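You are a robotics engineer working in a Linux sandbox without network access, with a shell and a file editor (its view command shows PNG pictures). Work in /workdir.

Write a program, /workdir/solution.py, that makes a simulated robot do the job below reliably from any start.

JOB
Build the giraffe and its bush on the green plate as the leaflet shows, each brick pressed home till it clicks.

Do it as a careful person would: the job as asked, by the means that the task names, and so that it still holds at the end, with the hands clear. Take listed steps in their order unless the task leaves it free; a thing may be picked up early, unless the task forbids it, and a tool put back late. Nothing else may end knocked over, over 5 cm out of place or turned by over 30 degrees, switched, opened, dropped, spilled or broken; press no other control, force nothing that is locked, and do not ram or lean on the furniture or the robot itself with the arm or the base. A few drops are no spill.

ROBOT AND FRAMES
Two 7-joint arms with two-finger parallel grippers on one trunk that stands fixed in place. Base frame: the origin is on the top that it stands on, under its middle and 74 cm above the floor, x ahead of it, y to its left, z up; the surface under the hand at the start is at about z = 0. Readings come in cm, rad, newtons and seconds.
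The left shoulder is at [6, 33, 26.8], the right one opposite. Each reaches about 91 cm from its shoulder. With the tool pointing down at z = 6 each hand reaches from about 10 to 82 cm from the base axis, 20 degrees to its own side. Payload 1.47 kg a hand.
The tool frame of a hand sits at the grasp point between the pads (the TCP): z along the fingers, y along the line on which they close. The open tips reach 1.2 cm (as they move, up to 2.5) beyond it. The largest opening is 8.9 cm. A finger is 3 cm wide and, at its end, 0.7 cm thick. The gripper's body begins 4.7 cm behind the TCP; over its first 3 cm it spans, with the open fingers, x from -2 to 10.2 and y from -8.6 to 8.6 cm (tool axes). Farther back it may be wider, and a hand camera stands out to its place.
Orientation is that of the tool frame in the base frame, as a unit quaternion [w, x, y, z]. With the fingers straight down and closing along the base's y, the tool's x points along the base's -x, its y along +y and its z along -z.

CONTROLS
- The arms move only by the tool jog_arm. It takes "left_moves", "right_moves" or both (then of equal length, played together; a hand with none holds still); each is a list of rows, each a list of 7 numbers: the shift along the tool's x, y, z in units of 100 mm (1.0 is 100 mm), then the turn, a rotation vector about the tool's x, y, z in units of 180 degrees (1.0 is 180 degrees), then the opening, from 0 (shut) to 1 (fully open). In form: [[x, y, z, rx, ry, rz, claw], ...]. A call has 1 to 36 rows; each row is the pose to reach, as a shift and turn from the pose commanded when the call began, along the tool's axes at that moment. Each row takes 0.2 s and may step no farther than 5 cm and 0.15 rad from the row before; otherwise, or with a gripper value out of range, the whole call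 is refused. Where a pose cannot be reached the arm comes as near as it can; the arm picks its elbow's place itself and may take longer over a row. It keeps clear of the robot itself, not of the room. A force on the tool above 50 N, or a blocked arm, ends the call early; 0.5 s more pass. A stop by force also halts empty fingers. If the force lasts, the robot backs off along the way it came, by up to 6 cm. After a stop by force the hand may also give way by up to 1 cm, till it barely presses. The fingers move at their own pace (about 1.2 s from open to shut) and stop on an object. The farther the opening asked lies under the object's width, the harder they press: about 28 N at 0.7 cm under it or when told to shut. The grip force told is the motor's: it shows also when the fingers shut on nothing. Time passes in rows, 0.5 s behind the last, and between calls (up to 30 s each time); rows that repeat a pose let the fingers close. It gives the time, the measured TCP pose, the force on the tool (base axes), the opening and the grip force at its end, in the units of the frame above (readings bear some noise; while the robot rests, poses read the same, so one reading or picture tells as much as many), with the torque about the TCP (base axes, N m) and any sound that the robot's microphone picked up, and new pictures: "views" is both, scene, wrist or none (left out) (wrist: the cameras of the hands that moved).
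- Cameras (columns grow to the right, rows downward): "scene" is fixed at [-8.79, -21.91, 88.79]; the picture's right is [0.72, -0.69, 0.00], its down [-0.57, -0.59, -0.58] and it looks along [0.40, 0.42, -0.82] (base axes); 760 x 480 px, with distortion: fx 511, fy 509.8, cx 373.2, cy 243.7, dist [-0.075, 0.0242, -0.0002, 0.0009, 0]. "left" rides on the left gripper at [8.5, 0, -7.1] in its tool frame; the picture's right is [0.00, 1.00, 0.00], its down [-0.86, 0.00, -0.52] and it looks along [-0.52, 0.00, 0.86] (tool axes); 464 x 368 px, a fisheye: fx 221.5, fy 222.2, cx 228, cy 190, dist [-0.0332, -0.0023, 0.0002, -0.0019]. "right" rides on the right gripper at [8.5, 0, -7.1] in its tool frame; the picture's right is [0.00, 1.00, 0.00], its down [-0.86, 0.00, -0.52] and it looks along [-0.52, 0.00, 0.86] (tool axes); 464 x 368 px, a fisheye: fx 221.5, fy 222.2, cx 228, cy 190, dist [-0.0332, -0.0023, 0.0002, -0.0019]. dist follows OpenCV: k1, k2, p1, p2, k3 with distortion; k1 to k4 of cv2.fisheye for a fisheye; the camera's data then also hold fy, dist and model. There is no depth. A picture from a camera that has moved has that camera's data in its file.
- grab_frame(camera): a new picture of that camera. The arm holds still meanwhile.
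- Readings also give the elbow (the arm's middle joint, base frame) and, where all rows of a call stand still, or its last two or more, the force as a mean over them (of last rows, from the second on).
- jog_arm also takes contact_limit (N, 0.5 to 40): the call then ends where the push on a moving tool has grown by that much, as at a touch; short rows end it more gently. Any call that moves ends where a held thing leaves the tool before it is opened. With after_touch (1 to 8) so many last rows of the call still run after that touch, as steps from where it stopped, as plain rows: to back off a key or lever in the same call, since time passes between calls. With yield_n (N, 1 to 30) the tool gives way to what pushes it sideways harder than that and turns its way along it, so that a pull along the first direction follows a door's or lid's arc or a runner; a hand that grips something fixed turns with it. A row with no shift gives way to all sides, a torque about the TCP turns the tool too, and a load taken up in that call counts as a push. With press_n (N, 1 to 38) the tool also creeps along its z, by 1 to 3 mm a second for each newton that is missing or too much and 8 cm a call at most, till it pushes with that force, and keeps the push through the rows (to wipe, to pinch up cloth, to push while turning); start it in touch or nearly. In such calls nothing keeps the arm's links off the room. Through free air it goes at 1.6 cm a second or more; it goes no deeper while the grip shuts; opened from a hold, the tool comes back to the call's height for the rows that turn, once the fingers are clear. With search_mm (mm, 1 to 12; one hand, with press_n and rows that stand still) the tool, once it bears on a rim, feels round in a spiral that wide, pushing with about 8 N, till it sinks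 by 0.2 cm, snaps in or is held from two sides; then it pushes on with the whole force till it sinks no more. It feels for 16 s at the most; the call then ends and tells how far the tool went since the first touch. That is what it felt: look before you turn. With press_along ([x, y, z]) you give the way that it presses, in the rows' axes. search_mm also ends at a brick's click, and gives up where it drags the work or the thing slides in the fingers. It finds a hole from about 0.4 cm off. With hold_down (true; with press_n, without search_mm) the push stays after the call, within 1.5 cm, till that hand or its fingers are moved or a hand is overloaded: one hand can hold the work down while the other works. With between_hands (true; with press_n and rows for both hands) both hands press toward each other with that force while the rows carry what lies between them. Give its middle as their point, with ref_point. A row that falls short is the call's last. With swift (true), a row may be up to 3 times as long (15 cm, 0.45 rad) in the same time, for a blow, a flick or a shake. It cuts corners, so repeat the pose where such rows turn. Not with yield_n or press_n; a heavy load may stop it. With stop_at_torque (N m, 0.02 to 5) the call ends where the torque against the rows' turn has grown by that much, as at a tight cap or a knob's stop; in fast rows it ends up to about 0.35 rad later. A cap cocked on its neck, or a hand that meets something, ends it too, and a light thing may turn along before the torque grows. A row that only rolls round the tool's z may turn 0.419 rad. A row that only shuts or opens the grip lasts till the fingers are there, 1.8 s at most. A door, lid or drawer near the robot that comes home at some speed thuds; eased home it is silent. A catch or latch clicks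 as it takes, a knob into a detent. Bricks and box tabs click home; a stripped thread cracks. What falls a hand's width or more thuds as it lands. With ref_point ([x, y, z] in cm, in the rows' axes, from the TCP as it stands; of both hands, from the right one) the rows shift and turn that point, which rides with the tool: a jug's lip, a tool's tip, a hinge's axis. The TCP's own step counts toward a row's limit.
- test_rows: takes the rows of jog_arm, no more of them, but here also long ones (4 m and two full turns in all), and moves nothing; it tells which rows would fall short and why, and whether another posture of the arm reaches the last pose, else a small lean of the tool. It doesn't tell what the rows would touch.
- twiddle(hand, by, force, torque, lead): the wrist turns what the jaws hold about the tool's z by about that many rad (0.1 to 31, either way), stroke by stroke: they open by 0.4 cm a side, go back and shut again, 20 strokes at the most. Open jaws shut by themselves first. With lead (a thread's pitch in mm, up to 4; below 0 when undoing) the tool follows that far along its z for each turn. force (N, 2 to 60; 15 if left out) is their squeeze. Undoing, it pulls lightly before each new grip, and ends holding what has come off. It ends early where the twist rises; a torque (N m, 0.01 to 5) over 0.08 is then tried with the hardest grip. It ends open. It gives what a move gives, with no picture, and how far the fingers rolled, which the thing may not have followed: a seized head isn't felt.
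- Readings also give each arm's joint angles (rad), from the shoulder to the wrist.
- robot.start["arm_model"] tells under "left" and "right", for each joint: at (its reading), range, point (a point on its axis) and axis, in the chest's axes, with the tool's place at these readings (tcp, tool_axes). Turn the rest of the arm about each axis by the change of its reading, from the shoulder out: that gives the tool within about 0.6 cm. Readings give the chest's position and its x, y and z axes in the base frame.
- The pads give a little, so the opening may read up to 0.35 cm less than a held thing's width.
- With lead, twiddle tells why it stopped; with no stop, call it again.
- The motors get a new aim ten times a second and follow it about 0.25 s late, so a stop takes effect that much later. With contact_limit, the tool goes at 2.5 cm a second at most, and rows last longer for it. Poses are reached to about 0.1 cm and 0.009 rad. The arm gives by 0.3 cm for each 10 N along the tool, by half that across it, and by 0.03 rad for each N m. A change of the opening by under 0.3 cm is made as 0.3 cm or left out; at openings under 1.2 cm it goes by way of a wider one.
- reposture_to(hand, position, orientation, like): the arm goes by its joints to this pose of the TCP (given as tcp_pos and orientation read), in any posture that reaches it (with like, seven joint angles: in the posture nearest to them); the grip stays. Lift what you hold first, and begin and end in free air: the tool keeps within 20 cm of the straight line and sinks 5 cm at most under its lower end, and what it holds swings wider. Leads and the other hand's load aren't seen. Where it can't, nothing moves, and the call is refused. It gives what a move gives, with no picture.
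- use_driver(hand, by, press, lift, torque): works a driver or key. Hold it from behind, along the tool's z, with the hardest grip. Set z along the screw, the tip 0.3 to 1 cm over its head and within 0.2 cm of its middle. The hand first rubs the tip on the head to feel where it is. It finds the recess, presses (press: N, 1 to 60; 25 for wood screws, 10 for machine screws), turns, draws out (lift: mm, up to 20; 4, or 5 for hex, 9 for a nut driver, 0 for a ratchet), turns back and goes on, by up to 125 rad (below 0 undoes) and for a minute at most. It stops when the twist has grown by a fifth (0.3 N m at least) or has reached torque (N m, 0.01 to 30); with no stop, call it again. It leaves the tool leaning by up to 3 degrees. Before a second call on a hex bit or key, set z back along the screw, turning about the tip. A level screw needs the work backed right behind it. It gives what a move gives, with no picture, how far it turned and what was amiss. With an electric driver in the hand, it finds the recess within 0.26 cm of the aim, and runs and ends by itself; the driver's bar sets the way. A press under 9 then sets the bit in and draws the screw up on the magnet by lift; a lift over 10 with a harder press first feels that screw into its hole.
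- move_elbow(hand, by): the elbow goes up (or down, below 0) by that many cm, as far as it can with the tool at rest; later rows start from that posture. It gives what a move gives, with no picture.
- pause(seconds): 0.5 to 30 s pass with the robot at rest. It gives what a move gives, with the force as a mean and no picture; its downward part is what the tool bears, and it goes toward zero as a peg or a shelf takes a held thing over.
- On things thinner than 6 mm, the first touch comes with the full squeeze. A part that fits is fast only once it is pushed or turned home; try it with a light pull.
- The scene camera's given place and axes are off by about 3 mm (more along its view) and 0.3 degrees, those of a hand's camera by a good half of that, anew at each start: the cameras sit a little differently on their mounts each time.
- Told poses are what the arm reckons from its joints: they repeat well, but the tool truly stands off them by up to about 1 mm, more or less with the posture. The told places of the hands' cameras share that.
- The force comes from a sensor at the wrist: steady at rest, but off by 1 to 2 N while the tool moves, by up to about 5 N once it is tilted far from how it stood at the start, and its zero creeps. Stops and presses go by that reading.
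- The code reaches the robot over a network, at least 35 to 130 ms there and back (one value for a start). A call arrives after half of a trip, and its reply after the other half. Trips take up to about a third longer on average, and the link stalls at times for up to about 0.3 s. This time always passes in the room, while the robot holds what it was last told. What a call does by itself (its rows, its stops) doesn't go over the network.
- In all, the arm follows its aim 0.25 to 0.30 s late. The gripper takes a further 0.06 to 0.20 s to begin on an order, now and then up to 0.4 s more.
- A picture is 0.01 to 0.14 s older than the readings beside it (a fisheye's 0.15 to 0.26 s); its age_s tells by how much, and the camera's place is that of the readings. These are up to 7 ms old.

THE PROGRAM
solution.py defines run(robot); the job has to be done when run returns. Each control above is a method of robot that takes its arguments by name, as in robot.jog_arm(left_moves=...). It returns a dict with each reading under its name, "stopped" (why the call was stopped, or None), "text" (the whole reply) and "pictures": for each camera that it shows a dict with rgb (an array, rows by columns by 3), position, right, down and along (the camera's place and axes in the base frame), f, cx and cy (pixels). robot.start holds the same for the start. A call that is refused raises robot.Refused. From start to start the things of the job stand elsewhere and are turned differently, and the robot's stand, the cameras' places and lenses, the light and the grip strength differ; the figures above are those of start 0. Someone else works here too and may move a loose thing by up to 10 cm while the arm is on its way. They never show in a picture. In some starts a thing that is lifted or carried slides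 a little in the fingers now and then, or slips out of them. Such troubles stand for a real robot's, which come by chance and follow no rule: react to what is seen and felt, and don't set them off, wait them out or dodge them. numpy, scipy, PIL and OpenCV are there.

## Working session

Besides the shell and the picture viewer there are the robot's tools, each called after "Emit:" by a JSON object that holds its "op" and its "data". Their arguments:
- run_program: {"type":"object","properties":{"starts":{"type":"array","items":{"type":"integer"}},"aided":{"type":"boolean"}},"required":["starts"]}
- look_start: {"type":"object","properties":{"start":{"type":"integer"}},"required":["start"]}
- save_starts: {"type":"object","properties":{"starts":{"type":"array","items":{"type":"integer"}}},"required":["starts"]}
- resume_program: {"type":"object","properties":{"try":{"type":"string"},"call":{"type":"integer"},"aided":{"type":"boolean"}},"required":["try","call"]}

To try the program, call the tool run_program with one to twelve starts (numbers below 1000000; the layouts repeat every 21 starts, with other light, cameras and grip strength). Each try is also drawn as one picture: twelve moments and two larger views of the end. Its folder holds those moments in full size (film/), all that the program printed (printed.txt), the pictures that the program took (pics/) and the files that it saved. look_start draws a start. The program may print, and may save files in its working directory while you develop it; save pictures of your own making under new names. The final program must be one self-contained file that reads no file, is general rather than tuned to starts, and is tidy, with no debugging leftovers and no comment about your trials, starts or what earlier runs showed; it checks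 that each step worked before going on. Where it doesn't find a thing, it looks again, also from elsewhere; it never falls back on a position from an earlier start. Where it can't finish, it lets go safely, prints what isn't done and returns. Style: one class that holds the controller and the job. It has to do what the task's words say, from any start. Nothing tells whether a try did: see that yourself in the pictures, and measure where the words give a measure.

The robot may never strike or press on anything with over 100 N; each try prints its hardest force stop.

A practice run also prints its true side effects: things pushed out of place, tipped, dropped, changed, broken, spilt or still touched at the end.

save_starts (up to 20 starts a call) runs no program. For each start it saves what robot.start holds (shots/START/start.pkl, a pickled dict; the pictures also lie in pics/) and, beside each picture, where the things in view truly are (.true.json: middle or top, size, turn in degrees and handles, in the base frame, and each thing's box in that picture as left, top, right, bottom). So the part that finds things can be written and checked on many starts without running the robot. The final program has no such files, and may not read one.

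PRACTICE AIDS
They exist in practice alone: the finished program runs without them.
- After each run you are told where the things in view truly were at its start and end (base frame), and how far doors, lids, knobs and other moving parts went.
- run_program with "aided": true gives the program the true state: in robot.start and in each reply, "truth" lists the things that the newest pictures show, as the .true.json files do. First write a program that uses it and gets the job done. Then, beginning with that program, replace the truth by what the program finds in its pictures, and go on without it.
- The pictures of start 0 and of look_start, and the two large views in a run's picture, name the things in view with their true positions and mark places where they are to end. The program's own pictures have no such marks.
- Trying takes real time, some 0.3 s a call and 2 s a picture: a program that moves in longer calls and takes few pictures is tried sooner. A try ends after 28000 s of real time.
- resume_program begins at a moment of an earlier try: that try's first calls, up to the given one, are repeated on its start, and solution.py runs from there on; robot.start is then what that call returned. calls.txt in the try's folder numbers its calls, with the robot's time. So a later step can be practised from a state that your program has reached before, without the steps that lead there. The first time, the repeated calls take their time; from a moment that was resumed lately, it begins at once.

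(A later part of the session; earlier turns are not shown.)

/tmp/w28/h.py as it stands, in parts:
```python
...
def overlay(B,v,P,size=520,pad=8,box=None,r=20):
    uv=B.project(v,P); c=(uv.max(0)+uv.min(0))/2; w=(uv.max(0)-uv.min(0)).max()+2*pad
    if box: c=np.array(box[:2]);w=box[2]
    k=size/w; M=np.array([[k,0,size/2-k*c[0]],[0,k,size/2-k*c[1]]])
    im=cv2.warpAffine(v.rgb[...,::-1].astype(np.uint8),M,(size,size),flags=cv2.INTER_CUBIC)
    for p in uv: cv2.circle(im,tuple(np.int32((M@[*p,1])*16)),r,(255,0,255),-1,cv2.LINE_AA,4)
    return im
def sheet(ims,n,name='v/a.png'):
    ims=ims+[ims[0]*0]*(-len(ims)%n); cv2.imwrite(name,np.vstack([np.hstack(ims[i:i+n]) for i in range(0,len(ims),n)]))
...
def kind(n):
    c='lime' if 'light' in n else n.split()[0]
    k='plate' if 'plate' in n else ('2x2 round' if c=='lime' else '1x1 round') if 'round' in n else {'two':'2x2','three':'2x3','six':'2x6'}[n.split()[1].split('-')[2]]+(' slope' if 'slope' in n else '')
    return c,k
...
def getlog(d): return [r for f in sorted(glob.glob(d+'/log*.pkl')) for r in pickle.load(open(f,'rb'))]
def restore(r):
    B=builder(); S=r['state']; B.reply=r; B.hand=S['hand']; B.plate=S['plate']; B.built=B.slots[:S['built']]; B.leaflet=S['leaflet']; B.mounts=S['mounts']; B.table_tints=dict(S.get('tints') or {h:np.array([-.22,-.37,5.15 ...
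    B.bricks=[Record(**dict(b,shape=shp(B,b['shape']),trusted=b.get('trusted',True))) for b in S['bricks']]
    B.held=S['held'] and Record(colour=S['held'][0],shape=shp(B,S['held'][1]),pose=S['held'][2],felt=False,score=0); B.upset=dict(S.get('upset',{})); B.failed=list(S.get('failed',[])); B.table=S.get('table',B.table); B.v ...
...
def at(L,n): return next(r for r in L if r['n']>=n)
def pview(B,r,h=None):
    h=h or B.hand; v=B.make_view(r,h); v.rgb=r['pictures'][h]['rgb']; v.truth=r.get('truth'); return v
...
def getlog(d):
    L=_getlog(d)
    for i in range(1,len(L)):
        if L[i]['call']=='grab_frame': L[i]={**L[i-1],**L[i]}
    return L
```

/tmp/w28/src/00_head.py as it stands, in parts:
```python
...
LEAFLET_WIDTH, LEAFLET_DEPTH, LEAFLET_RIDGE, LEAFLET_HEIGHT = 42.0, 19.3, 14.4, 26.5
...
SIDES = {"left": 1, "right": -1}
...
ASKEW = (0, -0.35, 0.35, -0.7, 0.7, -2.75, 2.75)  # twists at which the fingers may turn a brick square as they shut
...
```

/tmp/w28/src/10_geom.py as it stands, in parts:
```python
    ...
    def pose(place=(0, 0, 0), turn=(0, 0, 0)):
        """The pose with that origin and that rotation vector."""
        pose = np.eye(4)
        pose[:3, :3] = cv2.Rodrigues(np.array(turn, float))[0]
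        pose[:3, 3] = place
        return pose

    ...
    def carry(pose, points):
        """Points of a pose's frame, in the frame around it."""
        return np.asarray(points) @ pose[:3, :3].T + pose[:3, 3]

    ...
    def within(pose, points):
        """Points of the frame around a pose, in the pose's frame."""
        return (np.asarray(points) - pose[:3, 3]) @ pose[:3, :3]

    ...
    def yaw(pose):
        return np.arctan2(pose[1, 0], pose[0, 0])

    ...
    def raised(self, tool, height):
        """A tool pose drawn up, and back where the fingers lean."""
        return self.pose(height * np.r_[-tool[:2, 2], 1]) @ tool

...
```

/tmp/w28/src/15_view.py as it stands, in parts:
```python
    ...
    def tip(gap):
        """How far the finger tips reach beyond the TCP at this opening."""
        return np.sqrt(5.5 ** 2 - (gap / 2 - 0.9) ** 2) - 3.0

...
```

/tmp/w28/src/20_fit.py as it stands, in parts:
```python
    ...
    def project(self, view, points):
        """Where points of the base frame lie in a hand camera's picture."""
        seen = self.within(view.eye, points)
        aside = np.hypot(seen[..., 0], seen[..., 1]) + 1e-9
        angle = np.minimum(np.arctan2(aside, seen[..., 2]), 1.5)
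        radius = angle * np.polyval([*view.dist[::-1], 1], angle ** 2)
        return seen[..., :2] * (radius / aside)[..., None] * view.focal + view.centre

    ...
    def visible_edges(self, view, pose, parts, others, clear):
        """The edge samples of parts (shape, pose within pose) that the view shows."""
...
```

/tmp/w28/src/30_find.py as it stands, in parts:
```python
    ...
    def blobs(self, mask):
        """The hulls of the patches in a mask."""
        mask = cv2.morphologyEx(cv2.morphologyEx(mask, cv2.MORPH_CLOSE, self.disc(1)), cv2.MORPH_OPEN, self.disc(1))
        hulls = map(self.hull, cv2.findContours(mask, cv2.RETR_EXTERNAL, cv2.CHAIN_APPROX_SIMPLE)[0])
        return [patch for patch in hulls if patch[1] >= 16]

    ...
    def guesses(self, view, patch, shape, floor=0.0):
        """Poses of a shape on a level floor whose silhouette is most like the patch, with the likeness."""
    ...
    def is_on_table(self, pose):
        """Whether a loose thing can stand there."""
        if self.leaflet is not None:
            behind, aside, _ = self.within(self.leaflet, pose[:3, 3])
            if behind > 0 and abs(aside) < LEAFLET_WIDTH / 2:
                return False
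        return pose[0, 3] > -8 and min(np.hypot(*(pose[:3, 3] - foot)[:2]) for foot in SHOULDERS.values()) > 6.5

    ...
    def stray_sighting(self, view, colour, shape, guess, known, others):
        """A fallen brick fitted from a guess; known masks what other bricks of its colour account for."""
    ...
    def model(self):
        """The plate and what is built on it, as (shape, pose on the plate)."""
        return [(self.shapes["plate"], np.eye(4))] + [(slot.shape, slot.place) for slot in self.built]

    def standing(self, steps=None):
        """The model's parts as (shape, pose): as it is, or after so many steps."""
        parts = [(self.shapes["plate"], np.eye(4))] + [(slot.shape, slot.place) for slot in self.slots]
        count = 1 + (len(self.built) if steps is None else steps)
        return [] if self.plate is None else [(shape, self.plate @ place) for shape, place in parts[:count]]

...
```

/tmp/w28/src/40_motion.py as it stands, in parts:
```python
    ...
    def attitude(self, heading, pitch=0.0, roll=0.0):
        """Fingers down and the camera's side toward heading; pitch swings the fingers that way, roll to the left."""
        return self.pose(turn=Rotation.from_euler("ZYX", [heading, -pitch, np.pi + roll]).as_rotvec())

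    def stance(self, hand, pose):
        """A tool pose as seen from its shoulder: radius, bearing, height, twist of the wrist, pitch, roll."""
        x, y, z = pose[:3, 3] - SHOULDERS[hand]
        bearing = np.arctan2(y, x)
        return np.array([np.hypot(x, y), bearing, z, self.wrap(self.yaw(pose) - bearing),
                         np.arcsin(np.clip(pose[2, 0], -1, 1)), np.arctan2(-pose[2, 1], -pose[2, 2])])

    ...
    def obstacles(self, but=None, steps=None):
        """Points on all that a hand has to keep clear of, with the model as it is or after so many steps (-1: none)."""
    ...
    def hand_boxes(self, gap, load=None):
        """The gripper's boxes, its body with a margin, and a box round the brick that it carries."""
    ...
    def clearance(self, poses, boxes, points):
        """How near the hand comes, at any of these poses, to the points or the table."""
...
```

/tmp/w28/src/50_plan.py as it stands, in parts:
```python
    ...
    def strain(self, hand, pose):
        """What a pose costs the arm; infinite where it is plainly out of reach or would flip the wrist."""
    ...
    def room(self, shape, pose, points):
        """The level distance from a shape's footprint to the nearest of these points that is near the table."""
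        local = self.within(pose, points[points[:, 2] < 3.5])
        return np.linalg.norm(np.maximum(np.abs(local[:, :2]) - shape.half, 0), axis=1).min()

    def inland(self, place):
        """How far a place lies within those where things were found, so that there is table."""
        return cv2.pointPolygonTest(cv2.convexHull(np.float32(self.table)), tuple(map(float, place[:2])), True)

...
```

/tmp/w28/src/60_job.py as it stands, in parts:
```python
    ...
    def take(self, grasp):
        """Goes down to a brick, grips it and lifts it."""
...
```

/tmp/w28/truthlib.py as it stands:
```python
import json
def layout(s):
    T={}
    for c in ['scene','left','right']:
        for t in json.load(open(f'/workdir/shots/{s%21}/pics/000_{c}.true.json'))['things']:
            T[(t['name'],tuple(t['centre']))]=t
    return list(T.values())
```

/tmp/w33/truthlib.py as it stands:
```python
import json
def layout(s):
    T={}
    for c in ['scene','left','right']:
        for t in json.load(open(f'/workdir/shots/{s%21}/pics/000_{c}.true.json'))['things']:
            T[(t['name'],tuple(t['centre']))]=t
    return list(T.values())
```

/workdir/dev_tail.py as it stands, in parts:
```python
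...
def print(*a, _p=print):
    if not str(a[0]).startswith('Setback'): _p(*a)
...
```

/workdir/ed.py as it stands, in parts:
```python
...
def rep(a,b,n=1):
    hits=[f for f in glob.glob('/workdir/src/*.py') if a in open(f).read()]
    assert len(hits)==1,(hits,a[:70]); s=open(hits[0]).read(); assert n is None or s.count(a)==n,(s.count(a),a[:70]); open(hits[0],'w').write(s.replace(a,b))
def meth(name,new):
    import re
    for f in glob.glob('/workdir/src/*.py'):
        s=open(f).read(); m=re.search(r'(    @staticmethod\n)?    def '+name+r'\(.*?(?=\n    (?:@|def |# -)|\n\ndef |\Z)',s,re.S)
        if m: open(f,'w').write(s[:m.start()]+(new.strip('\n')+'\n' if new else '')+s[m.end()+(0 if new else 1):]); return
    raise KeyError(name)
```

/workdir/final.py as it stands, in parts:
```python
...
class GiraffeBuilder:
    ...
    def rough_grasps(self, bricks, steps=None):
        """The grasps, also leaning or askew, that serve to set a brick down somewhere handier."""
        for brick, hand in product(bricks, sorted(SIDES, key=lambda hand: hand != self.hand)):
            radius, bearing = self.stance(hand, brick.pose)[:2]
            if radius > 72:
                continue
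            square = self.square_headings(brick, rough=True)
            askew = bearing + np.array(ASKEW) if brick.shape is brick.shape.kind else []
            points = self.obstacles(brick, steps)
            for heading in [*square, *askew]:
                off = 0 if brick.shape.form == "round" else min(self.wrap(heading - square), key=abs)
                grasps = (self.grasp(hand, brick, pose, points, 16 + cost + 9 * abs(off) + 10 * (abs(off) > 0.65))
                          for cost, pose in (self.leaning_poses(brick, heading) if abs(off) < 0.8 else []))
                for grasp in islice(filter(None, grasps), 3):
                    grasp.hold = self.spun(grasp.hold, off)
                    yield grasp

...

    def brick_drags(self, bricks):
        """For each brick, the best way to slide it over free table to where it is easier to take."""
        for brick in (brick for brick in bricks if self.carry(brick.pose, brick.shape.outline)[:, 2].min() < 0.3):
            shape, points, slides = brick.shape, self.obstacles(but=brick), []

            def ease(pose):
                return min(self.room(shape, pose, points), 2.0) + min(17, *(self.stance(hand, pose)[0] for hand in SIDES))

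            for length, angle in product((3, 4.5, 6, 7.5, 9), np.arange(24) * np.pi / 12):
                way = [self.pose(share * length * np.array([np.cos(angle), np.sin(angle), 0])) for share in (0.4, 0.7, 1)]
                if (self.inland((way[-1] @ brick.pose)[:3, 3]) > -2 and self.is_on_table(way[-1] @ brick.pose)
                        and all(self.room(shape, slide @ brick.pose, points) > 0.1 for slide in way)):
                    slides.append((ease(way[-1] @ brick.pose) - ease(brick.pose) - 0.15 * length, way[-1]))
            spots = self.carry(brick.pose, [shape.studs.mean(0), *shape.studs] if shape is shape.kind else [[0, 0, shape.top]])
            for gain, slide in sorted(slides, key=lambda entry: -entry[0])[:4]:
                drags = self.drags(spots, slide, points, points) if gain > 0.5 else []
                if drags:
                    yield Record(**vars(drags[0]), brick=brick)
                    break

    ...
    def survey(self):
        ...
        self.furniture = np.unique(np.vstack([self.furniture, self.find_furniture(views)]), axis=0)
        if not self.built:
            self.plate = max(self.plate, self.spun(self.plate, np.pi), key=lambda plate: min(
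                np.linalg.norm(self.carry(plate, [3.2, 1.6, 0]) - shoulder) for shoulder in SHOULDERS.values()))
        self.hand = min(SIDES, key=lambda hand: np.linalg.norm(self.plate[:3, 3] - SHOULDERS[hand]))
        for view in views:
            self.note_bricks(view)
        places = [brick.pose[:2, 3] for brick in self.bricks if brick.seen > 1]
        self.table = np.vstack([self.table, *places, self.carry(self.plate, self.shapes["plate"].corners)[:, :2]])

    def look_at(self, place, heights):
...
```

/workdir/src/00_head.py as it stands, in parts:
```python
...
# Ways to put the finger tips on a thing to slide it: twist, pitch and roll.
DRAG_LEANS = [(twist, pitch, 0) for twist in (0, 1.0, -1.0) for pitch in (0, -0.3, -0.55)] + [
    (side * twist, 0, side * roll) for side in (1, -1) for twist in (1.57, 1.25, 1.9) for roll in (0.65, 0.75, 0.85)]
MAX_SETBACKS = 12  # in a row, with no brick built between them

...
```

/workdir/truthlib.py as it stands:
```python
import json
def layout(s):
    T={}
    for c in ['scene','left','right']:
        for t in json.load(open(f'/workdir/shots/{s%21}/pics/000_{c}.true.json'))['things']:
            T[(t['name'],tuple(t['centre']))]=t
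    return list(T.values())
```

```bash
cd /workdir; cp -r src src_v9; cat > /tmp/e.py <<'E'
import sys; sys.path.insert(0,'/workdir')
from ed import *
import inspect; print(open('/workdir/ed.py').read())
E
python3 /tmp/e.py; export OMP_NUM_THREADS=1 OPENBLAS_NUM_THREADS=1; timeout 550 python3 ts.py 6 v hull; cat /tmp/w33/out.txt | head -40
```

```text
import glob
def rep(a,b,n=1):
    hits=[f for f in glob.glob('/workdir/src/*.py') if a in open(f).read()]
    assert len(hits)==1,(hits,a[:70]); s=open(hits[0]).read(); assert n is None or s.count(a)==n,(s.count(a),a[:70]); open(hits[0],'w').write(s.replace(a,b))
def meth(name,new):
    import re
    for f in glob.glob('/workdir/src/*.py'):
        s=open(f).read(); m=re.search(r'(    @staticmethod\n)?    def '+name+r'\(.*?(?=\n    (?:@|def |# -)|\n\ndef |\Z)',s,re.S)
        if m: open(f,'w').write(s[:m.start()]+(new.strip('\n')+'\n' if new else '')+s[m.end()+(0 if new else 1):]); return
    raise KeyError(name)

[(('edge', 'grasp0'), 32), (('edge', 'none0'), 16), (('near', 'grasp0'), 43), (('near', 'grasp1'), 2), (('near', 'none0'), 3)] cpu 0.3
0 none0 [15.1, 9.9] -1.4 42
0 none0 [10.3, 17.4] -1.4 40
0 none0 [14.7, 10.5] -1.4 41
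3 none0 [-11.2, 16.9] -1.6 40
3 none0 [-13.3, 16.8] -1.4 40
3 none0 [-12.1, 17.0] -1.4 40
3 none0 [-3.2, -8.3] -27.7 17
4 none0 [18.3, 1.5] -1.4 39
5 none0 [17.3, 5.5] -1.4 43
8 none0 [10.2, 11.4] -1.4 39
8 none0 [-4.2, 14.6] -1.4 34
9 none0 [1.2, 12.5] -1.4 39
11 none0 [14.8, 11.7] -1.4 41
12 none0 [-15.0, 12.3] -1.9 41
13 none0 [11.5, -5.9] -1.9 38
13 none0 [9.6, -4.8] -4.0 35
15 none0 [15.7, -11.7] -1.4 36
15 none0 [15.7, -11.7] -1.4 36
15 none0 [13.0, -1.7] -3.7 35
```

```bash
cd /workdir; cat > /tmp/e.py <<'E'
import sys; sys.path.insert(0,'/workdir')
from ed import *
rep("askew = bearing + np.array(ASKEW) if brick.shape is brick.shape.kind else []","askew = bearing + np.array(ASKEW) if brick.shape.kind is brick.shape or brick.shape.top < 1.8 else []")
E
python3 /tmp/e.py; export OMP_NUM_THREADS=1 OPENBLAS_NUM_THREADS=1; timeout 550 python3 ts.py 6 v hull; cat /tmp/w33/out.txt | head -40
```

```text
[(('edge', 'grasp0'), 39), (('edge', 'none0'), 9), (('near', 'grasp0'), 46), (('near', 'none0'), 2)] cpu 0.6
0 none0 [15.1, 9.9] -1.4 42
0 none0 [14.7, 10.5] -1.4 41
3 none0 [-12.1, 17.0] -1.4 40
3 none0 [-3.2, -8.3] -27.7 17
4 none0 [18.3, 1.5] -1.4 39
5 none0 [17.3, 5.5] -1.4 43
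8 none0 [10.2, 11.4] -1.4 39
8 none0 [-4.2, 14.6] -1.4 34
9 none0 [1.2, 12.5] -1.4 39
11 none0 [14.8, 11.7] -1.4 41
15 none0 [13.0, -1.7] -3.7 35
```

```bash
cd /workdir; cat > /tmp/e.py <<'E'
import sys; sys.path.insert(0,'/workdir')
from ed import *
rep("askew = bearing + np.array(ASKEW) if brick.shape.kind is brick.shape or brick.shape.top < 1.8 else []",
    'askew = bearing + np.array(ASKEW) if brick.shape.kind is brick.shape or brick.shape.name == "1x1 round" else []')
rep("""DRAG_LEANS = [(twist, pitch, 0) for twist in (0, 1.0, -1.0) for pitch in (0, -0.3, -0.55)] + [
    (side * twist, 0, side * roll) for side in (1, -1) for twist in (1.57, 1.25, 1.9) for roll in (0.65, 0.75, 0.85)]
""","""DRAG_LEANS = list(product((0, 1.0, -1.0), (0, -0.3, -0.55), [0])) + [
    (side * twist, 0, side * roll)
    for side, twist, roll in product((1, -1), (1.25, 1.57, 1.9, 2.3), (0, -0.12, -0.24, 0.65, 0.75, 0.85))]
""")
meth('brick_drags','''
    def ease(self, shape, pose, points):
        """How handy a place is for taking a brick: with room round it, away from the arms' feet and from the model."""
        return (min(self.room(shape, pose, points), 2.0) + min(17, *(self.stance(hand, pose)[0] for hand in SIDES))
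                + 0.02 * len(self.built) * min(24, np.hypot(*(pose - self.plate)[:2, 3])))

    def brick_drags(self, bricks):
        """For each brick, the best way to slide it over free table to where it is easier to take."""
        for brick in (brick for brick in bricks if self.carry(brick.pose, brick.shape.outline)[:, 2].min() < 0.3):
            shape, points, slides = brick.shape, self.obstacles(but=brick), []
            rolls = shape.form != shape.kind.form
            for length, angle in product((3, 4.5, 6, 7.5, 9), np.arange(24) * np.pi / 12):
                shift = length * np.array([np.cos(angle), np.sin(angle), 0])
                way = [self.pose(share * shift) @ brick.pose for share in (0.4, 0.7, 1)]
                if (self.inland(way[-1][:3, 3]) > -2 and self.is_on_table(way[-1])
                        and not (rolls and abs(np.sin(angle - self.yaw(brick.pose))) > 0.4)
                        and all(self.room(shape, pose, points) > 0.1 for pose in way)):
                    slides.append((self.ease(shape, way[-1], points) - 0.15 * length, self.pose(shift)))
            spots = [shape.studs.mean(0), *shape.studs] if shape is shape.kind else [[0, 0, shape.top]]
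            for ease, slide in sorted(slides, key=lambda entry: -entry[0])[:12]:
                if ease > self.ease(shape, brick.pose, points) + 0.5:
                    drags = self.drags(self.carry(brick.pose, spots), slide, points, points)
                    if drags:
                        yield Record(**vars(drags[0]), brick=brick)
                        break
''')
rep("""        self.table = np.vstack([self.table, *places, self.carry(self.plate, self.shapes["plate"].corners)[:, :2]])
""","""        corners = [*self.carry(self.plate, self.shapes["plate"].corners),
                   *self.carry(self.leaflet, [[0, side * LEAFLET_WIDTH / 2, 0] for side in (1, -1)])]
        self.table = np.vstack([self.table, *places, np.array(corners)[:, :2]])
""")
E
python3 /tmp/e.py; export OMP_NUM_THREADS=1 OPENBLAS_NUM_THREADS=1; timeout 550 python3 ts.py 6 v hull; cat /tmp/w33/out.txt | head -40
```

```text
[(('edge', 'grasp0'), 39), (('edge', 'grasp1'), 8), (('edge', 'none0'), 1), (('near', 'grasp0'), 46), (('near', 'none0'), 2)] cpu 0.6
3 none0 [-3.2, -8.3] -27.7 17
9 none0 [1.2, 12.5] -1.4 39
15 none0 [13.0, -1.7] -3.7 35
```

```bash
cd /workdir; cat e12.py e14.py e15.py mk.sh; cat /tmp/w33/out.txt | head -40; cat > mkst.py <<'E'
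from h import *
L=getlog(sys.argv[1]); r=at(L,int(sys.argv[2])+1); pickle.dump(r['state'],open('st.pkl','wb')); print(r['n'],r['state']['built'],r['state']['upset'])
E
python3 mkst.py runs/035_start334 681; grep -n '^68[0-2]' runs/035_start334/calls.txt | cut -c1-150
```

```text
def _restore(B):
    S = pickle.load(open('/workdir/st.pkl', 'rb'))
    def shp(n): return B.shapes[n] if '/' not in n else B.shapes[n.split('/')[0]].fallen[int(n.split('/')[1])]
    B.hand = S['hand']; B.plate = S['plate']; B.built = B.slots[:S['built']]; B.leaflet = S['leaflet']; B.mounts = S['mounts']; B.table_tints = S['tints']
    B.bricks = [Record(**dict(b, shape=shp(b['shape']))) for b in S['bricks']]; B.upset = S['upset']; B.table = S['table']; B.surveys = 1
    B.gaps[B.hand] = B.reply[B.hand + '_finger_gap']
def _tr(B, tag):
    B.reply = {**B.reply, **B.robot.grab_frame(camera='left')}
    print(tag, B.tool()[:3,3], B.reply['left_force'], B.reply['left_wrist_torque'], B.reply['left_finger_gap'], [(t['centre'], t['yaw'], t['tilt']) for t in B.reply['truth'] if 'green' in t['name']])
def _experiment(B):
    _restore(B); _CAP[0] = 260
    B.run()

def _experiment(B):
    global _cast
    _CAP[:] = 2000, 22
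    rng = np.random.default_rng(int(abs(np.sum(B.reply['pictures']['scene']['rgb'][::7, ::7])))); jog = GiraffeBuilder.jog; left = [4]
    if rng.random() < 0.15:
        _cast = lambda rgb: np.uint8(np.asarray(rgb) * [1, .78, .63]); print('cast')
    def slip(hand, poses, **o):
        if B.held and left[0] > 3 * (len(B.built) < 15) and len(B.built) >= 13 and len(poses) >= 5 and 'contact_limit' not in o and not B.held.felt and min(p[2,3] for p in poses) > 7 and rng.random() < 0.4:
            left[0] -= 1; k = int(rng.integers(1, len(poses) - 2)); rows = B.rows(hand, poses[:k + 3]); held = B.held
            for r in rows[hand + '_moves'][k:]: r[6] = min(1, (B.reply[hand + '_finger_gap'] + 0.9) / FULL_GAP)
            B.reply = B.robot.jog_arm(**rows); B.aims[hand] = B.tool()
            _say(f'  #{B.robot.n} FORCED SLIP {held.colour} {_nm(held.shape)} at {poses[k+1][:3,3]}')
            B.held = None; jog(B, hand, [B.tool()] * 2); B.held = held; B.check_hold()
        else: jog(B, hand, poses, **o)
    B.jog = slip
    B.run()
cat src/[0-7]*.py > final.py
if [ "$1" = final ]; then cp final.py solution.py; else cat final.py dev_tail.py > solution.py; fi
python -c "import solution" && wc -l final.py
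683 16 {}
680:680 1003.5 s test_rows
681:681 1005.7 s jog_arm
682:682 1009.0 s test_rows
```

```bash
cd /workdir; grep -n strays runs/035_start334/trace.txt | sed -n '1,14p' | cut -c1-220; cat > /tmp/a.py <<'E'
import sys; sys.path.insert(0,'/workdir')
from h import *
L=getlog('runs/035_start334'); ims=[]
for n,P in [(663,[41,-17.8,0]),(681,[41,-17.8,0]),(730,[41,-17.8,0]),(760,[41,-17.8,0])]:
    r=next(r for r in L if r['n']>=n and r.get('pictures')); B=restore(r); v=pview(B,r,list(r['pictures'])[-1])
    S=B.shapes['1x1 round']; known=np.zeros_like(v.clear)
    out=[]
    patch=min(B.blobs(v.colours['brown']),key=lambda p:np.linalg.norm(p[2]-B.project(v,np.array(P)+[0,0,.8])))
    for k in (0,1,2):
        bs=[B.stray_sighting(v,'brown',S.fallen[k],g,known,B.standing()) for l,g in B.guesses(v,patch,S.fallen[k])]
        b=max(filter(None,bs),key=lambda b:b.merit,default=None)
        if b is None: ims.append(np.zeros((300,300,3),np.uint8)); continue
        e=B.visible_edges(v,b.pose,S.fallen[k].parts,[],v.clear)
        ims.append(overlay(B,v,B.carry(b.pose,e[:,:3]),size=300,r=14))
        out.append((k,round(float(b.merit),2),b.pose[:3,3].round(2),round(float(np.arccos(b.pose[2,2])),2),int(b.range)))
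    print(r['n'],out)
sheet(ims,6)
E
python3 /tmp/a.py
```

```text
158:  #480 strays [('2x3 slope/0', ([ 30.5, -18.5,  16.4]), 1.82, 17), ('2x3 slope/0', ([ 25.3, -21. ,  10.9]), 1.81, 24)]
159:  #482 strays [('2x3 slope/0', ([ 25.3, -21. ,  10.9]), 1.81, 24), ('2x3 slope/0', ([ 30.3, -18.3,  16.4]), 2.19, 18), ('2x3 slope/2', ([ 17.7, -20.2,   0.2]), 1.84, 38)]
164:  #495 strays [('2x3 slope/0', ([ 25.3, -21. ,  10.9]), 1.81, 24), ('2x3 slope/2', ([ 17.7, -20.2,   0.2]), 1.84, 38), ('2x3 slope', ([23.7, -1.8,  0. ]), 2.21, 18)]
198:  #626 strays [('1x1 round/2', ([39.8,  1.8,  0. ]), 2.0, 21)]
199:  #632 strays [('1x1 round/2', ([39.8,  1.8,  0. ]), 1.86, 18)]
203:  #646 strays [('1x1 round', ([33.4, -1.7,  0. ]), 2.21, 21)]
212:  #681 strays [('1x1 round', ([ 41.2, -17.2,   0. ]), 1.82, 20)]
222:  #736 strays [('1x1 round/2', ([ 41.3, -17.7,   0. ]), 1.87, 27)]
225:  #736 strays [('1x1 round/2', ([ 41.3, -17.7,   0. ]), 1.87, 27)]
232:  #768 strays [('1x1 round/2', ([ 41.3, -18.1,   0.5]), 1.59, 20)]
235:  #768 strays [('1x1 round/2', ([ 41.3, -18.1,   0.5]), 1.59, 20)]
239:  #770 strays [('1x1 round/2', ([ 41.3, -17.8,   0. ]), 1.82, 27)]
242:  #770 strays [('1x1 round/2', ([ 41.3, -17.8,   0. ]), 1.82, 27)]
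246:  #772 strays [('1x1 round/2', ([ 41.3, -17.8,   0. ]), 1.82, 27)]
663 [(2, 2.06, array([ 41.  , -17.8 ,   0.01]), 0.01, 35)]
681 [(0, 1.82, array([ 41.2 , -17.21,   0.  ]), 0.0, 20), (1, 1.5, array([ 41.2 , -17.04,   0.03]), 0.06, 20), (2, 1.71, array([ 41.19, -17.52,   0.01]), 0.01, 21)]
734 [(0, 1.42, array([ 41.21, -17.95,   0.18]), 0.24, 20), (2, 1.55, array([ 41.29, -17.64,   0.04]), 0.06, 21)]
768 [(0, 1.44, array([ 41.22, -17.97,   0.16]), 0.21, 20), (2, 1.57, array([ 41.26, -17.66,   0.04]), 0.05, 21)]
```

View /workdir/v/a.png

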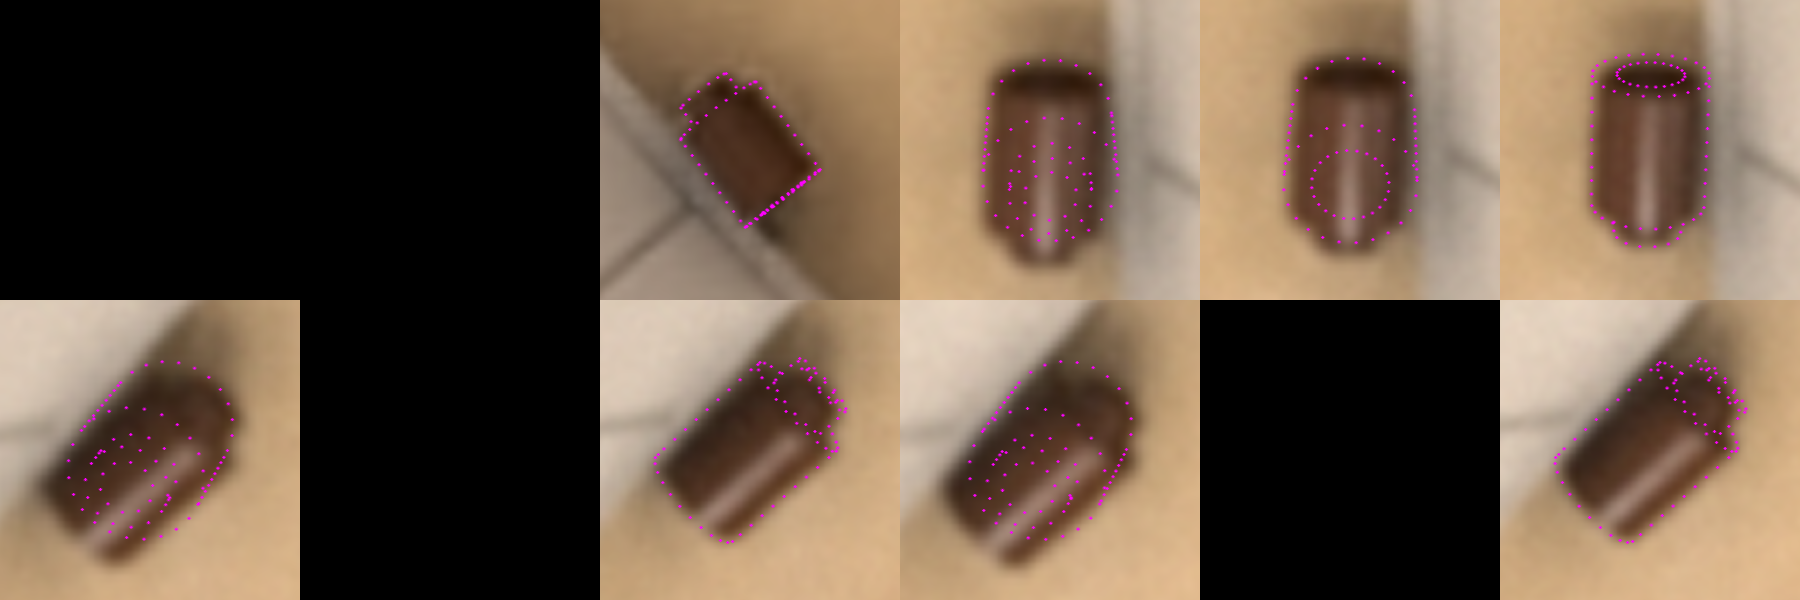

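```bash
cd /workdir; python3 mkst.py runs/035_start334 736; sh mk.sh; cat e12.py e14.py >> solution.py; cat /tmp/w33/out.txt | head -40
```

```text
737 16 {('brown', '1x1 round'): array([ 26.285, -19.937,   0.   ])}
1874 final.py
```

Emit:
{"op": "resume_program", "data": {"try": "035_start334", "call": 736, "aided": true}}

```text
start 334: the program ran to its end; ended at 1104 s after 0 calls; force stops 0; side effects: none; picture: runs/036_start334/film.png
truly, at the start (base frame, cm): green base plate middle [22.9, -21.0, 0.5], turned -171.0 degrees; brown two-by-two brick middle [12.1, -2.7, 1.2], turned 32.0 degrees; brown two-by-two brick middle [23.8, 6.2, 1.2], turned -90.0 degrees; light green round brick middle [24.5, -6.5, 1.2], turned 180.0 degrees; yellow two-by-two brick middle [34.7, -2.6, 1.2], turned 90.0 degrees; yellow two-by-two brick middle [37.9, 8.4, 1.2], turned -27.0 degrees; yellow two-by-six brick middle [17.7, -43.0, 1.2], turned -89.0 degrees; yellow two-by-two sloped brick middle [37.7, 3.1, 1.2], turned 177.0 degrees; orange two-by-two brick middle [30.9, 4.6, 1.2], turned 42.0 degrees; yellow two-by-two brick middle [18.9, 12.1, 1.2], turned -90.0 degrees; yellow two-by-two sloped brick middle [18.9, -2.9, 1.2], turned 119.0 degrees; orange two-by-two brick middle [25.7, -1.4, 1.2], turned -136.0 degrees; yellow two-by-two brick middle [16.3, 17.2, 1.2], turned 13.0 degrees; orange two-by-two brick middle [16.8, 4.2, 1.2], turned 5.0 degrees; yellow two-by-three brick middle [9.3, -44.2, 1.2], turned 117.0 degrees; yellow two-by-three sloped brick middle [25.6, -44.4, 1.2], turned -100.0 degrees
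truly, at the end (base frame, cm): green base plate middle [26.3, -20.1, 0.5], turned -178.0 degrees; brown two-by-two brick middle [29.5, -18.3, 1.8], turned 2.0 degrees; brown two-by-two brick middle [23.1, -18.6, 1.8], turned -178.0 degrees; light green round brick middle [26.5, -23.3, 1.8], turned 92.0 degrees; yellow two-by-two brick middle [29.5, -18.3, 7.6], turned -88.0 degrees; yellow two-by-two brick middle [23.1, -18.6, 3.7], turned -88.0 degrees; yellow two-by-six brick middle [26.3, -18.5, 5.7], turned 2.0 degrees; yellow two-by-two sloped brick middle [23.1, -18.6, 7.6], turned -178.0 degrees; orange two-by-two brick middle [29.5, -18.3, 9.5], turned 2.0 degrees; yellow two-by-two brick middle [29.5, -18.3, 3.7], turned -178.0 degrees; yellow two-by-two sloped brick middle [26.3, -18.4, 9.5], turned -178.0 degrees; orange two-by-two brick middle [26.3, -18.5, 7.6], turned -178.0 degrees; yellow two-by-two brick middle [29.4, -18.3, 11.4], turned 2.0 degrees; orange two-by-two brick middle [29.4, -18.3, 13.3], turned -88.0 degrees; yellow two-by-three brick middle [30.2, -18.3, 15.3], turned -178.0 degrees; yellow two-by-three sloped brick middle [30.2, -18.3, 17.2], turned 2.0 degrees
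END built 16 calls 1 t 1104.4 cpu 1 setbacks 0
```

```bash
cd /workdir; cat runs/036_start334/trace.txt; sed -i 's/_CAP\[0\] = 260/_CAP[0] = B.reply["clock"] + 420/' e14.py; sh mk.sh; cat e12.py e14.py >> solution.py
```

```text
  #0 gather {('brown', '1x1 round'): array([ 26.29, -19.94,   0.  ])}
  #0 look_at [ 41.29 -17.73   0.01] (12, 20, 30)
eply = self.robot.move_elbow(hand=hand, by=30)
                 ~~~~~~~~~~~~~~~~~~~~~^^^^^^^^^^^^^^^^^^
  File "solution.py", line 1888, in call
    if s.B.reply['clock'] > _CAP[0] or sum(l.startswith('!!') for l in _OUT) > _CAP[1]: raise SystemError('dev cap')
                                                                                        ^^^^^^^^^^^^^^^^^^^^^^^^^^^^
SystemError: dev cap

END built 16 calls 1 t 1104.4 cpu 1
1874 final.py
```

Emit:
{"op": "resume_program", "data": {"try": "035_start334", "call": 736, "aided": true}}

```text
start 334: the program ran to its end; ended at 1453 s after 172 calls; force stops 0; side effects: none; picture: runs/037_start334/film.png
truly, at the start (base frame, cm): green base plate middle [22.9, -21.0, 0.5], turned -171.0 degrees; brown two-by-two brick middle [12.1, -2.7, 1.2], turned 32.0 degrees; brown two-by-two brick middle [23.8, 6.2, 1.2], turned -90.0 degrees; light green round brick middle [24.5, -6.5, 1.2], turned 180.0 degrees; yellow two-by-two brick middle [34.7, -2.6, 1.2], turned 90.0 degrees; yellow two-by-two brick middle [37.9, 8.4, 1.2], turned -27.0 degrees; yellow two-by-six brick middle [17.7, -43.0, 1.2], turned -89.0 degrees; yellow two-by-two sloped brick middle [37.7, 3.1, 1.2], turned 177.0 degrees; orange two-by-two brick middle [30.9, 4.6, 1.2], turned 42.0 degrees; yellow two-by-two brick middle [18.9, 12.1, 1.2], turned -90.0 degrees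; yellow two-by-two sloped brick middle [18.9, -2.9, 1.2], turned 119.0 degrees; orange two-by-two brick middle [25.7, -1.4, 1.2], turned -136.0 degrees; yellow two-by-two brick middle [16.3, 17.2, 1.2], turned 13.0 degrees; orange two-by-two brick middle [16.8, 4.2, 1.2], turned 5.0 degrees; yellow two-by-three brick middle [9.3, -44.2, 1.2], turned 117.0 degrees; yellow two-by-three sloped brick middle [25.6, -44.4, 1.2], turned -100.0 degrees
truly, at the end (base frame, cm): green base plate middle [26.3, -20.1, 0.5], turned -178.0 degrees; brown two-by-two brick middle [29.5, -18.3, 1.8], turned 2.0 degrees; brown two-by-two brick middle [23.1, -18.6, 1.8], turned -178.0 degrees; light green round brick middle [26.5, -23.3, 1.8], turned 92.0 degrees; yellow two-by-two brick middle [29.5, -18.3, 7.6], turned -88.0 degrees; yellow two-by-two brick middle [23.1, -18.6, 3.7], turned -88.0 degrees; yellow two-by-six brick middle [26.3, -18.5, 5.7], turned 2.0 degrees; yellow two-by-two sloped brick middle [23.1, -18.6, 7.6], turned -178.0 degrees; orange two-by-two brick middle [29.5, -18.3, 9.5], turned 2.0 degrees; yellow two-by-two brick middle [29.5, -18.3, 3.7], turned -178.0 degrees; yellow two-by-two sloped brick middle [26.3, -18.4, 9.5], turned -178.0 degrees; orange two-by-two brick middle [26.3, -18.5, 7.6], turned -178.0 degrees; yellow two-by-two brick middle [29.4, -18.3, 11.4], turned 2.0 degrees; orange two-by-two brick middle [29.4, -18.3, 13.3], turned -88.0 degrees; yellow two-by-three brick middle [30.2, -18.3, 15.3], turned -178.0 degrees; yellow two-by-three sloped brick middle [30.2, -18.3, 17.2], turned 2.0 degrees
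Not built: brick 17, the brown 1x1 round
END built 16 calls 172 t 1452.6 cpu 96 setbacks 12
```

```bash
cd /workdir; grep -v -e gather -e RECOVER -e STEP runs/037_start334/trace.txt | cut -c1-200 | head -24; cat /tmp/w33/out.txt | head -40; cat > /tmp/a.py <<'E'
import sys; sys.path.insert(0,'/workdir')
from h import *
L=getlog('runs/037_start334'); r=at(L,20); B=restore(r); B.failed=[]
b=min(B.bricks,key=lambda b:abs(b.pose[0,3]-41)); print(b.pose[:3,3],np.degrees(B.yaw(b.pose)),B.within(B.leaflet,b.pose[:3,3]),B.within(B.plate,b.pose[:3,3]))
pts=B.obstacles(but=b); print('room',B.room(b.shape,b.pose,pts),'inland',B.inland(b.pose[:3,3]))
spot=B.carry(b.pose,[0,0,b.shape.top]); boxes=B.hand_boxes(0.); res=[]
for tw in np.arange(-2.8,2.9,.2):
  for pitch in (0,-.3,.2,.3):
    for roll in (0,.12,-.12,.24,-.24):
        bearing, edge = B.stance('right', B.pose(spot))[1], [-1.4 * np.sign(pitch), 0.7 * np.sign(roll), B.tip(0)]
        pose = B.pose(spot) @ B.attitude(bearing + tw, pitch, roll) @ B.pose(np.negative(edge))
        res.append((round(B.clearance([B.raised(pose,.5)],boxes,pts),2),round(tw,1),pitch,roll,round(B.strain('right',pose),1)))
print(np.array(sorted(res)[::-1][:14]))
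E
python3 /tmp/a.py
```

```text
  #0 look_at [ 41.29 -17.73   0.01] (12, 20, 30)
  #3 strays [('1x1 round/2', ([ 41.3, -17.7,   0. ]), 1.87, 27)]
  #25 strays [('1x1 round/2', ([ 41.2, -17.8,   0. ]), 2.06, 19)]
  #25 strays [('1x1 round/2', ([ 41.2, -17.8,   0. ]), 2.06, 19)]
!! #25 fetch: RuntimeError('no brown 1x1 round brick is to be found or got at')
  #28 strays [('1x1 round/2', ([ 41.2, -17.8,   0. ]), 2.06, 19)]
  #28 strays [('1x1 round/2', ([ 41.2, -17.8,   0. ]), 2.06, 19)]
!! #28 fetch: RuntimeError('no brown 1x1 round brick is to be found or got at')
  #30 strays [('1x1 round/2', ([ 41.2, -17.8,   0. ]), 2.06, 19)]
  #30 strays [('1x1 round/2', ([ 41.2, -17.8,   0. ]), 2.06, 19)]
!! #30 fetch: RuntimeError('no brown 1x1 round brick is to be found or got at')
  #32 strays [('1x1 round/2', ([ 41.2, -17.8,   0. ]), 2.06, 19)]
  #32 strays [('1x1 round/2', ([ 41.2, -17.8,   0. ]), 2.06, 19)]
!! #32 fetch: RuntimeError('no brown 1x1 round brick is to be found or got at')
#44 survey plate [ 26.24 -20.29] 2 leaflet [ 43.5 -28. ] ['b1x1 round', 'b1x1 round?']
  #44 look_at [16.01 80.52  0.03] (12, 20, 30)
  #53 strays [('1x1 round/2', ([ 41.4, -17.6,   0. ]), 1.91, 39), ('1x1 round/2', ([32.8, 86.1,  0.2]), 1.47, 24), ('1x1 round/2', ([15.3, 71.1,  0. ]), 1.42, 26)]
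  #58 look_at [15.35 71.11  0.01] (12, 20, 30)
  #63 strays [('1x1 round/2', ([ 41.4, -17.6,   0. ]), 1.91, 39), ('1x1 round/2', ([15.1, 63.1,  0.7]), 1.34, 24)]
  #72 strays [('1x1 round/2', ([ 41.4, -17.6,   0. ]), 1.91, 39), ('1x1 round', ([31. , 61.6,  0. ]), 1.66, 24)]
  #72 look_at [30.98 61.56  0.  ] (30,)
  #79 look_at [23.57 81.79  0.  ] (30,)
  #85 look_at [28.94 64.99  0.  ] (30,)
#99 survey plate [ 26.3  -20.23] 2 leaflet [ 43.5 -27.5] ['b1x1 round']
Counter({'ok': 428, 'miss': 29, 'off': 23, 'kind': 17, 'tilt': 7}) cpu/view 1.6
0 miss 0 0 027_start203 49 ('brown', '2x2') [24.2, 55.4, 1.2] 0
6 miss 0 0 027_start203 199 ('yellow', '2x2') [41.5, 37.6, 1.2] 0
9 kind 1.31 0.5 027_start203 203 ('yellow', '2x2') [41.5, 37.6, 1.2] 0
12 miss 0 0 027_start203 220 ('yellow', '2x2') [23.6, 50.5, 1.6] 90
14 miss 0 0 027_start203 249 ('yellow', '2x2') [24.5, 51.1, 1.2] 0
21 kind 1.65 2.5 027_start203 414 ('yellow', '2x6') [34.8, 11.8, 2.7] 19
22 kind 1.75 2.5 027_start203 424 ('yellow', '2x6') [34.8, 11.8, 2.7] 19
29 miss 0 0 027_start208 90 ('brown', '2x2') [28.6, -14.3, 2.2] 180
42 miss 0 0 027_start208 435 ('yellow', '2x2 slope') [22.9, -16.3, 8.0] 1
48 miss 0 0 027_start208 597 ('yellow', '2x2 slope') [27.3, -20.4, 8.0] 0
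54 kind 1.74 0.1 027_start21 207 ('yellow', '2x2') [22.5, 46.0, 1.2] 0
63 tilt 1.62 0.3 027_start21 286 ('yellow', '2x2') [36.0, 45.9, 1.7] 128
123 miss 0 0 027_start220 255 ('brown', '2x2') [43.4, 11.5, 1.2] 180
131 off 1.31 2.2 027_start227 112 ('brown', '2x2') [30.5, 26.2, 1.6] 90
147 miss 0 0 027_start254 112 ('brown', '2x2') [22.4, 37.3, 1.2] 0
155 miss 0 0 027_start254 240 ('brown', '2x2') [33.5, 49.4, 1.2] 0
158 off 1.67 0.8 027_start254 267 ('brown', '2x2') [30.9, 13.5, 2.3] 13
162 miss 0 0 027_start254 823 ('brown', '2x2') [35.9, 49.9, 1.6] 90
167 miss 0 0 027_start254 926 ('yellow', '2x2') [34.0, 48.4, 1.6] 90
172 miss 0 0 027_start254 954 ('yellow', '2x2') [32.0, 52.4, 1.2] 0
175 kind 1.42 0.7 027_start254 965 ('yellow', '2x2') [42.3, 44.7, 1.2] 0
176 miss 0 0 029_start208 67 ('brown', '2x2') [12.1, -2.7, 1.2] 0
179 miss 0 0 029_start208 69 ('brown', '2x2') [22.8, -13.8, 2.2] 0
200 miss 0 0 029_start213 518 ('yellow', '2x2 slope') [28.9, 23.7, 7.6] 0
201 tilt 1.84 0.5 029_start220 67 ('brown', '2x2') [26.5, -19.9, 2.2] 0
202 tilt 1.77 0.7 029_start220 95 ('brown', '2x2') [26.5, -19.9, 2.2] 0
207 tilt 1.41 0.5 029_start220 248 ('brown', '2x2') [25.3, 2.1, 2.3] 41
209 off 1.77 1.3 029_start220 363 ('yellow', '2x2') [27.6, -18.4, 3.2] 88
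210 kind 1.5 1.1 029_start220 369 ('yellow', '2x2') [27.6, -18.4, 3.2] 88
214 kind 2.1 0.2 029_start220 433 ('yellow', '2x2') [12.1, 15.8, 1.2] 0
224 off 1.4 1.0 029_start229 155 ('yellow', '2x2') [34.4, 0.6, 1.7] 135
225 miss 0 0 029_start229 170 ('yellow', '2x2') [34.7, -2.8, 1.2] 0
234 kind 2.04 0.8 029_start229 1021 ('yellow', '2x2') [19.4, 11.4, 1.2] 0
244 kind 2.01 2.5 029_start229 1599 ('yellow', '2x6') [24.3, -47.4, 1.2] 0
252 miss 0 0 029_start232 107 ('brown', '2x2') [33.5, 38.3, 1.6] 90
256 kind 1.79 0.1 029_start232 233 ('yellow', '2x2') [28.4, 16.4, 4.1] 1
262 off 1.53 1.5 029_start235 64 ('lime', '2x2 round') [29.0, 30.0, 2.5] 2
265 off 2.06 0.8 029_start235 110 ('lime', '2x2 round') [34.6, 21.8, 2.0] 2
267 off 2.02 0.8 029_start235 124 ('lime', '2x2 round') [24.5, 11.0, 2.0] 2
[ 41.295 -17.726   0.009] -89.76765401356946 [-1.483 10.403  0.009] [15.104  1.723  0.009]
room 0.1462576107359792 inland 0.047985208918946975
[[ 0.38 -2.2  -0.3   0.12  2.1 ]
 [ 0.37  1.    0.3  -0.12  0.6 ]
 [ 0.35 -2.4  -0.3   0.    1.4 ]
 [ 0.32  1.4  -0.3  -0.12  0.9 ]
 [ 0.28 -1.4   0.3   0.    0.8 ]
 [ 0.24 -2.6   0.    0.    2.4 ]
 [ 0.21 -1.8   0.3   0.12  1.1 ]
 [ 0.13 -1.6   0.3   0.12  1.  ]
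 [ 0.13 -1.6   0.2   0.12  0.9 ]
 [ 0.12  2.    0.2  -0.12  1.2 ]
 [ 0.12  1.    0.2  -0.12  0.6 ]
 [ 0.12 -2.8   0.    0.    4.1 ]
 [ 0.09 -2.   -0.3   0.12  1.2 ]
 [ 0.05  1.8   0.3  -0.24  1.1 ]]
```

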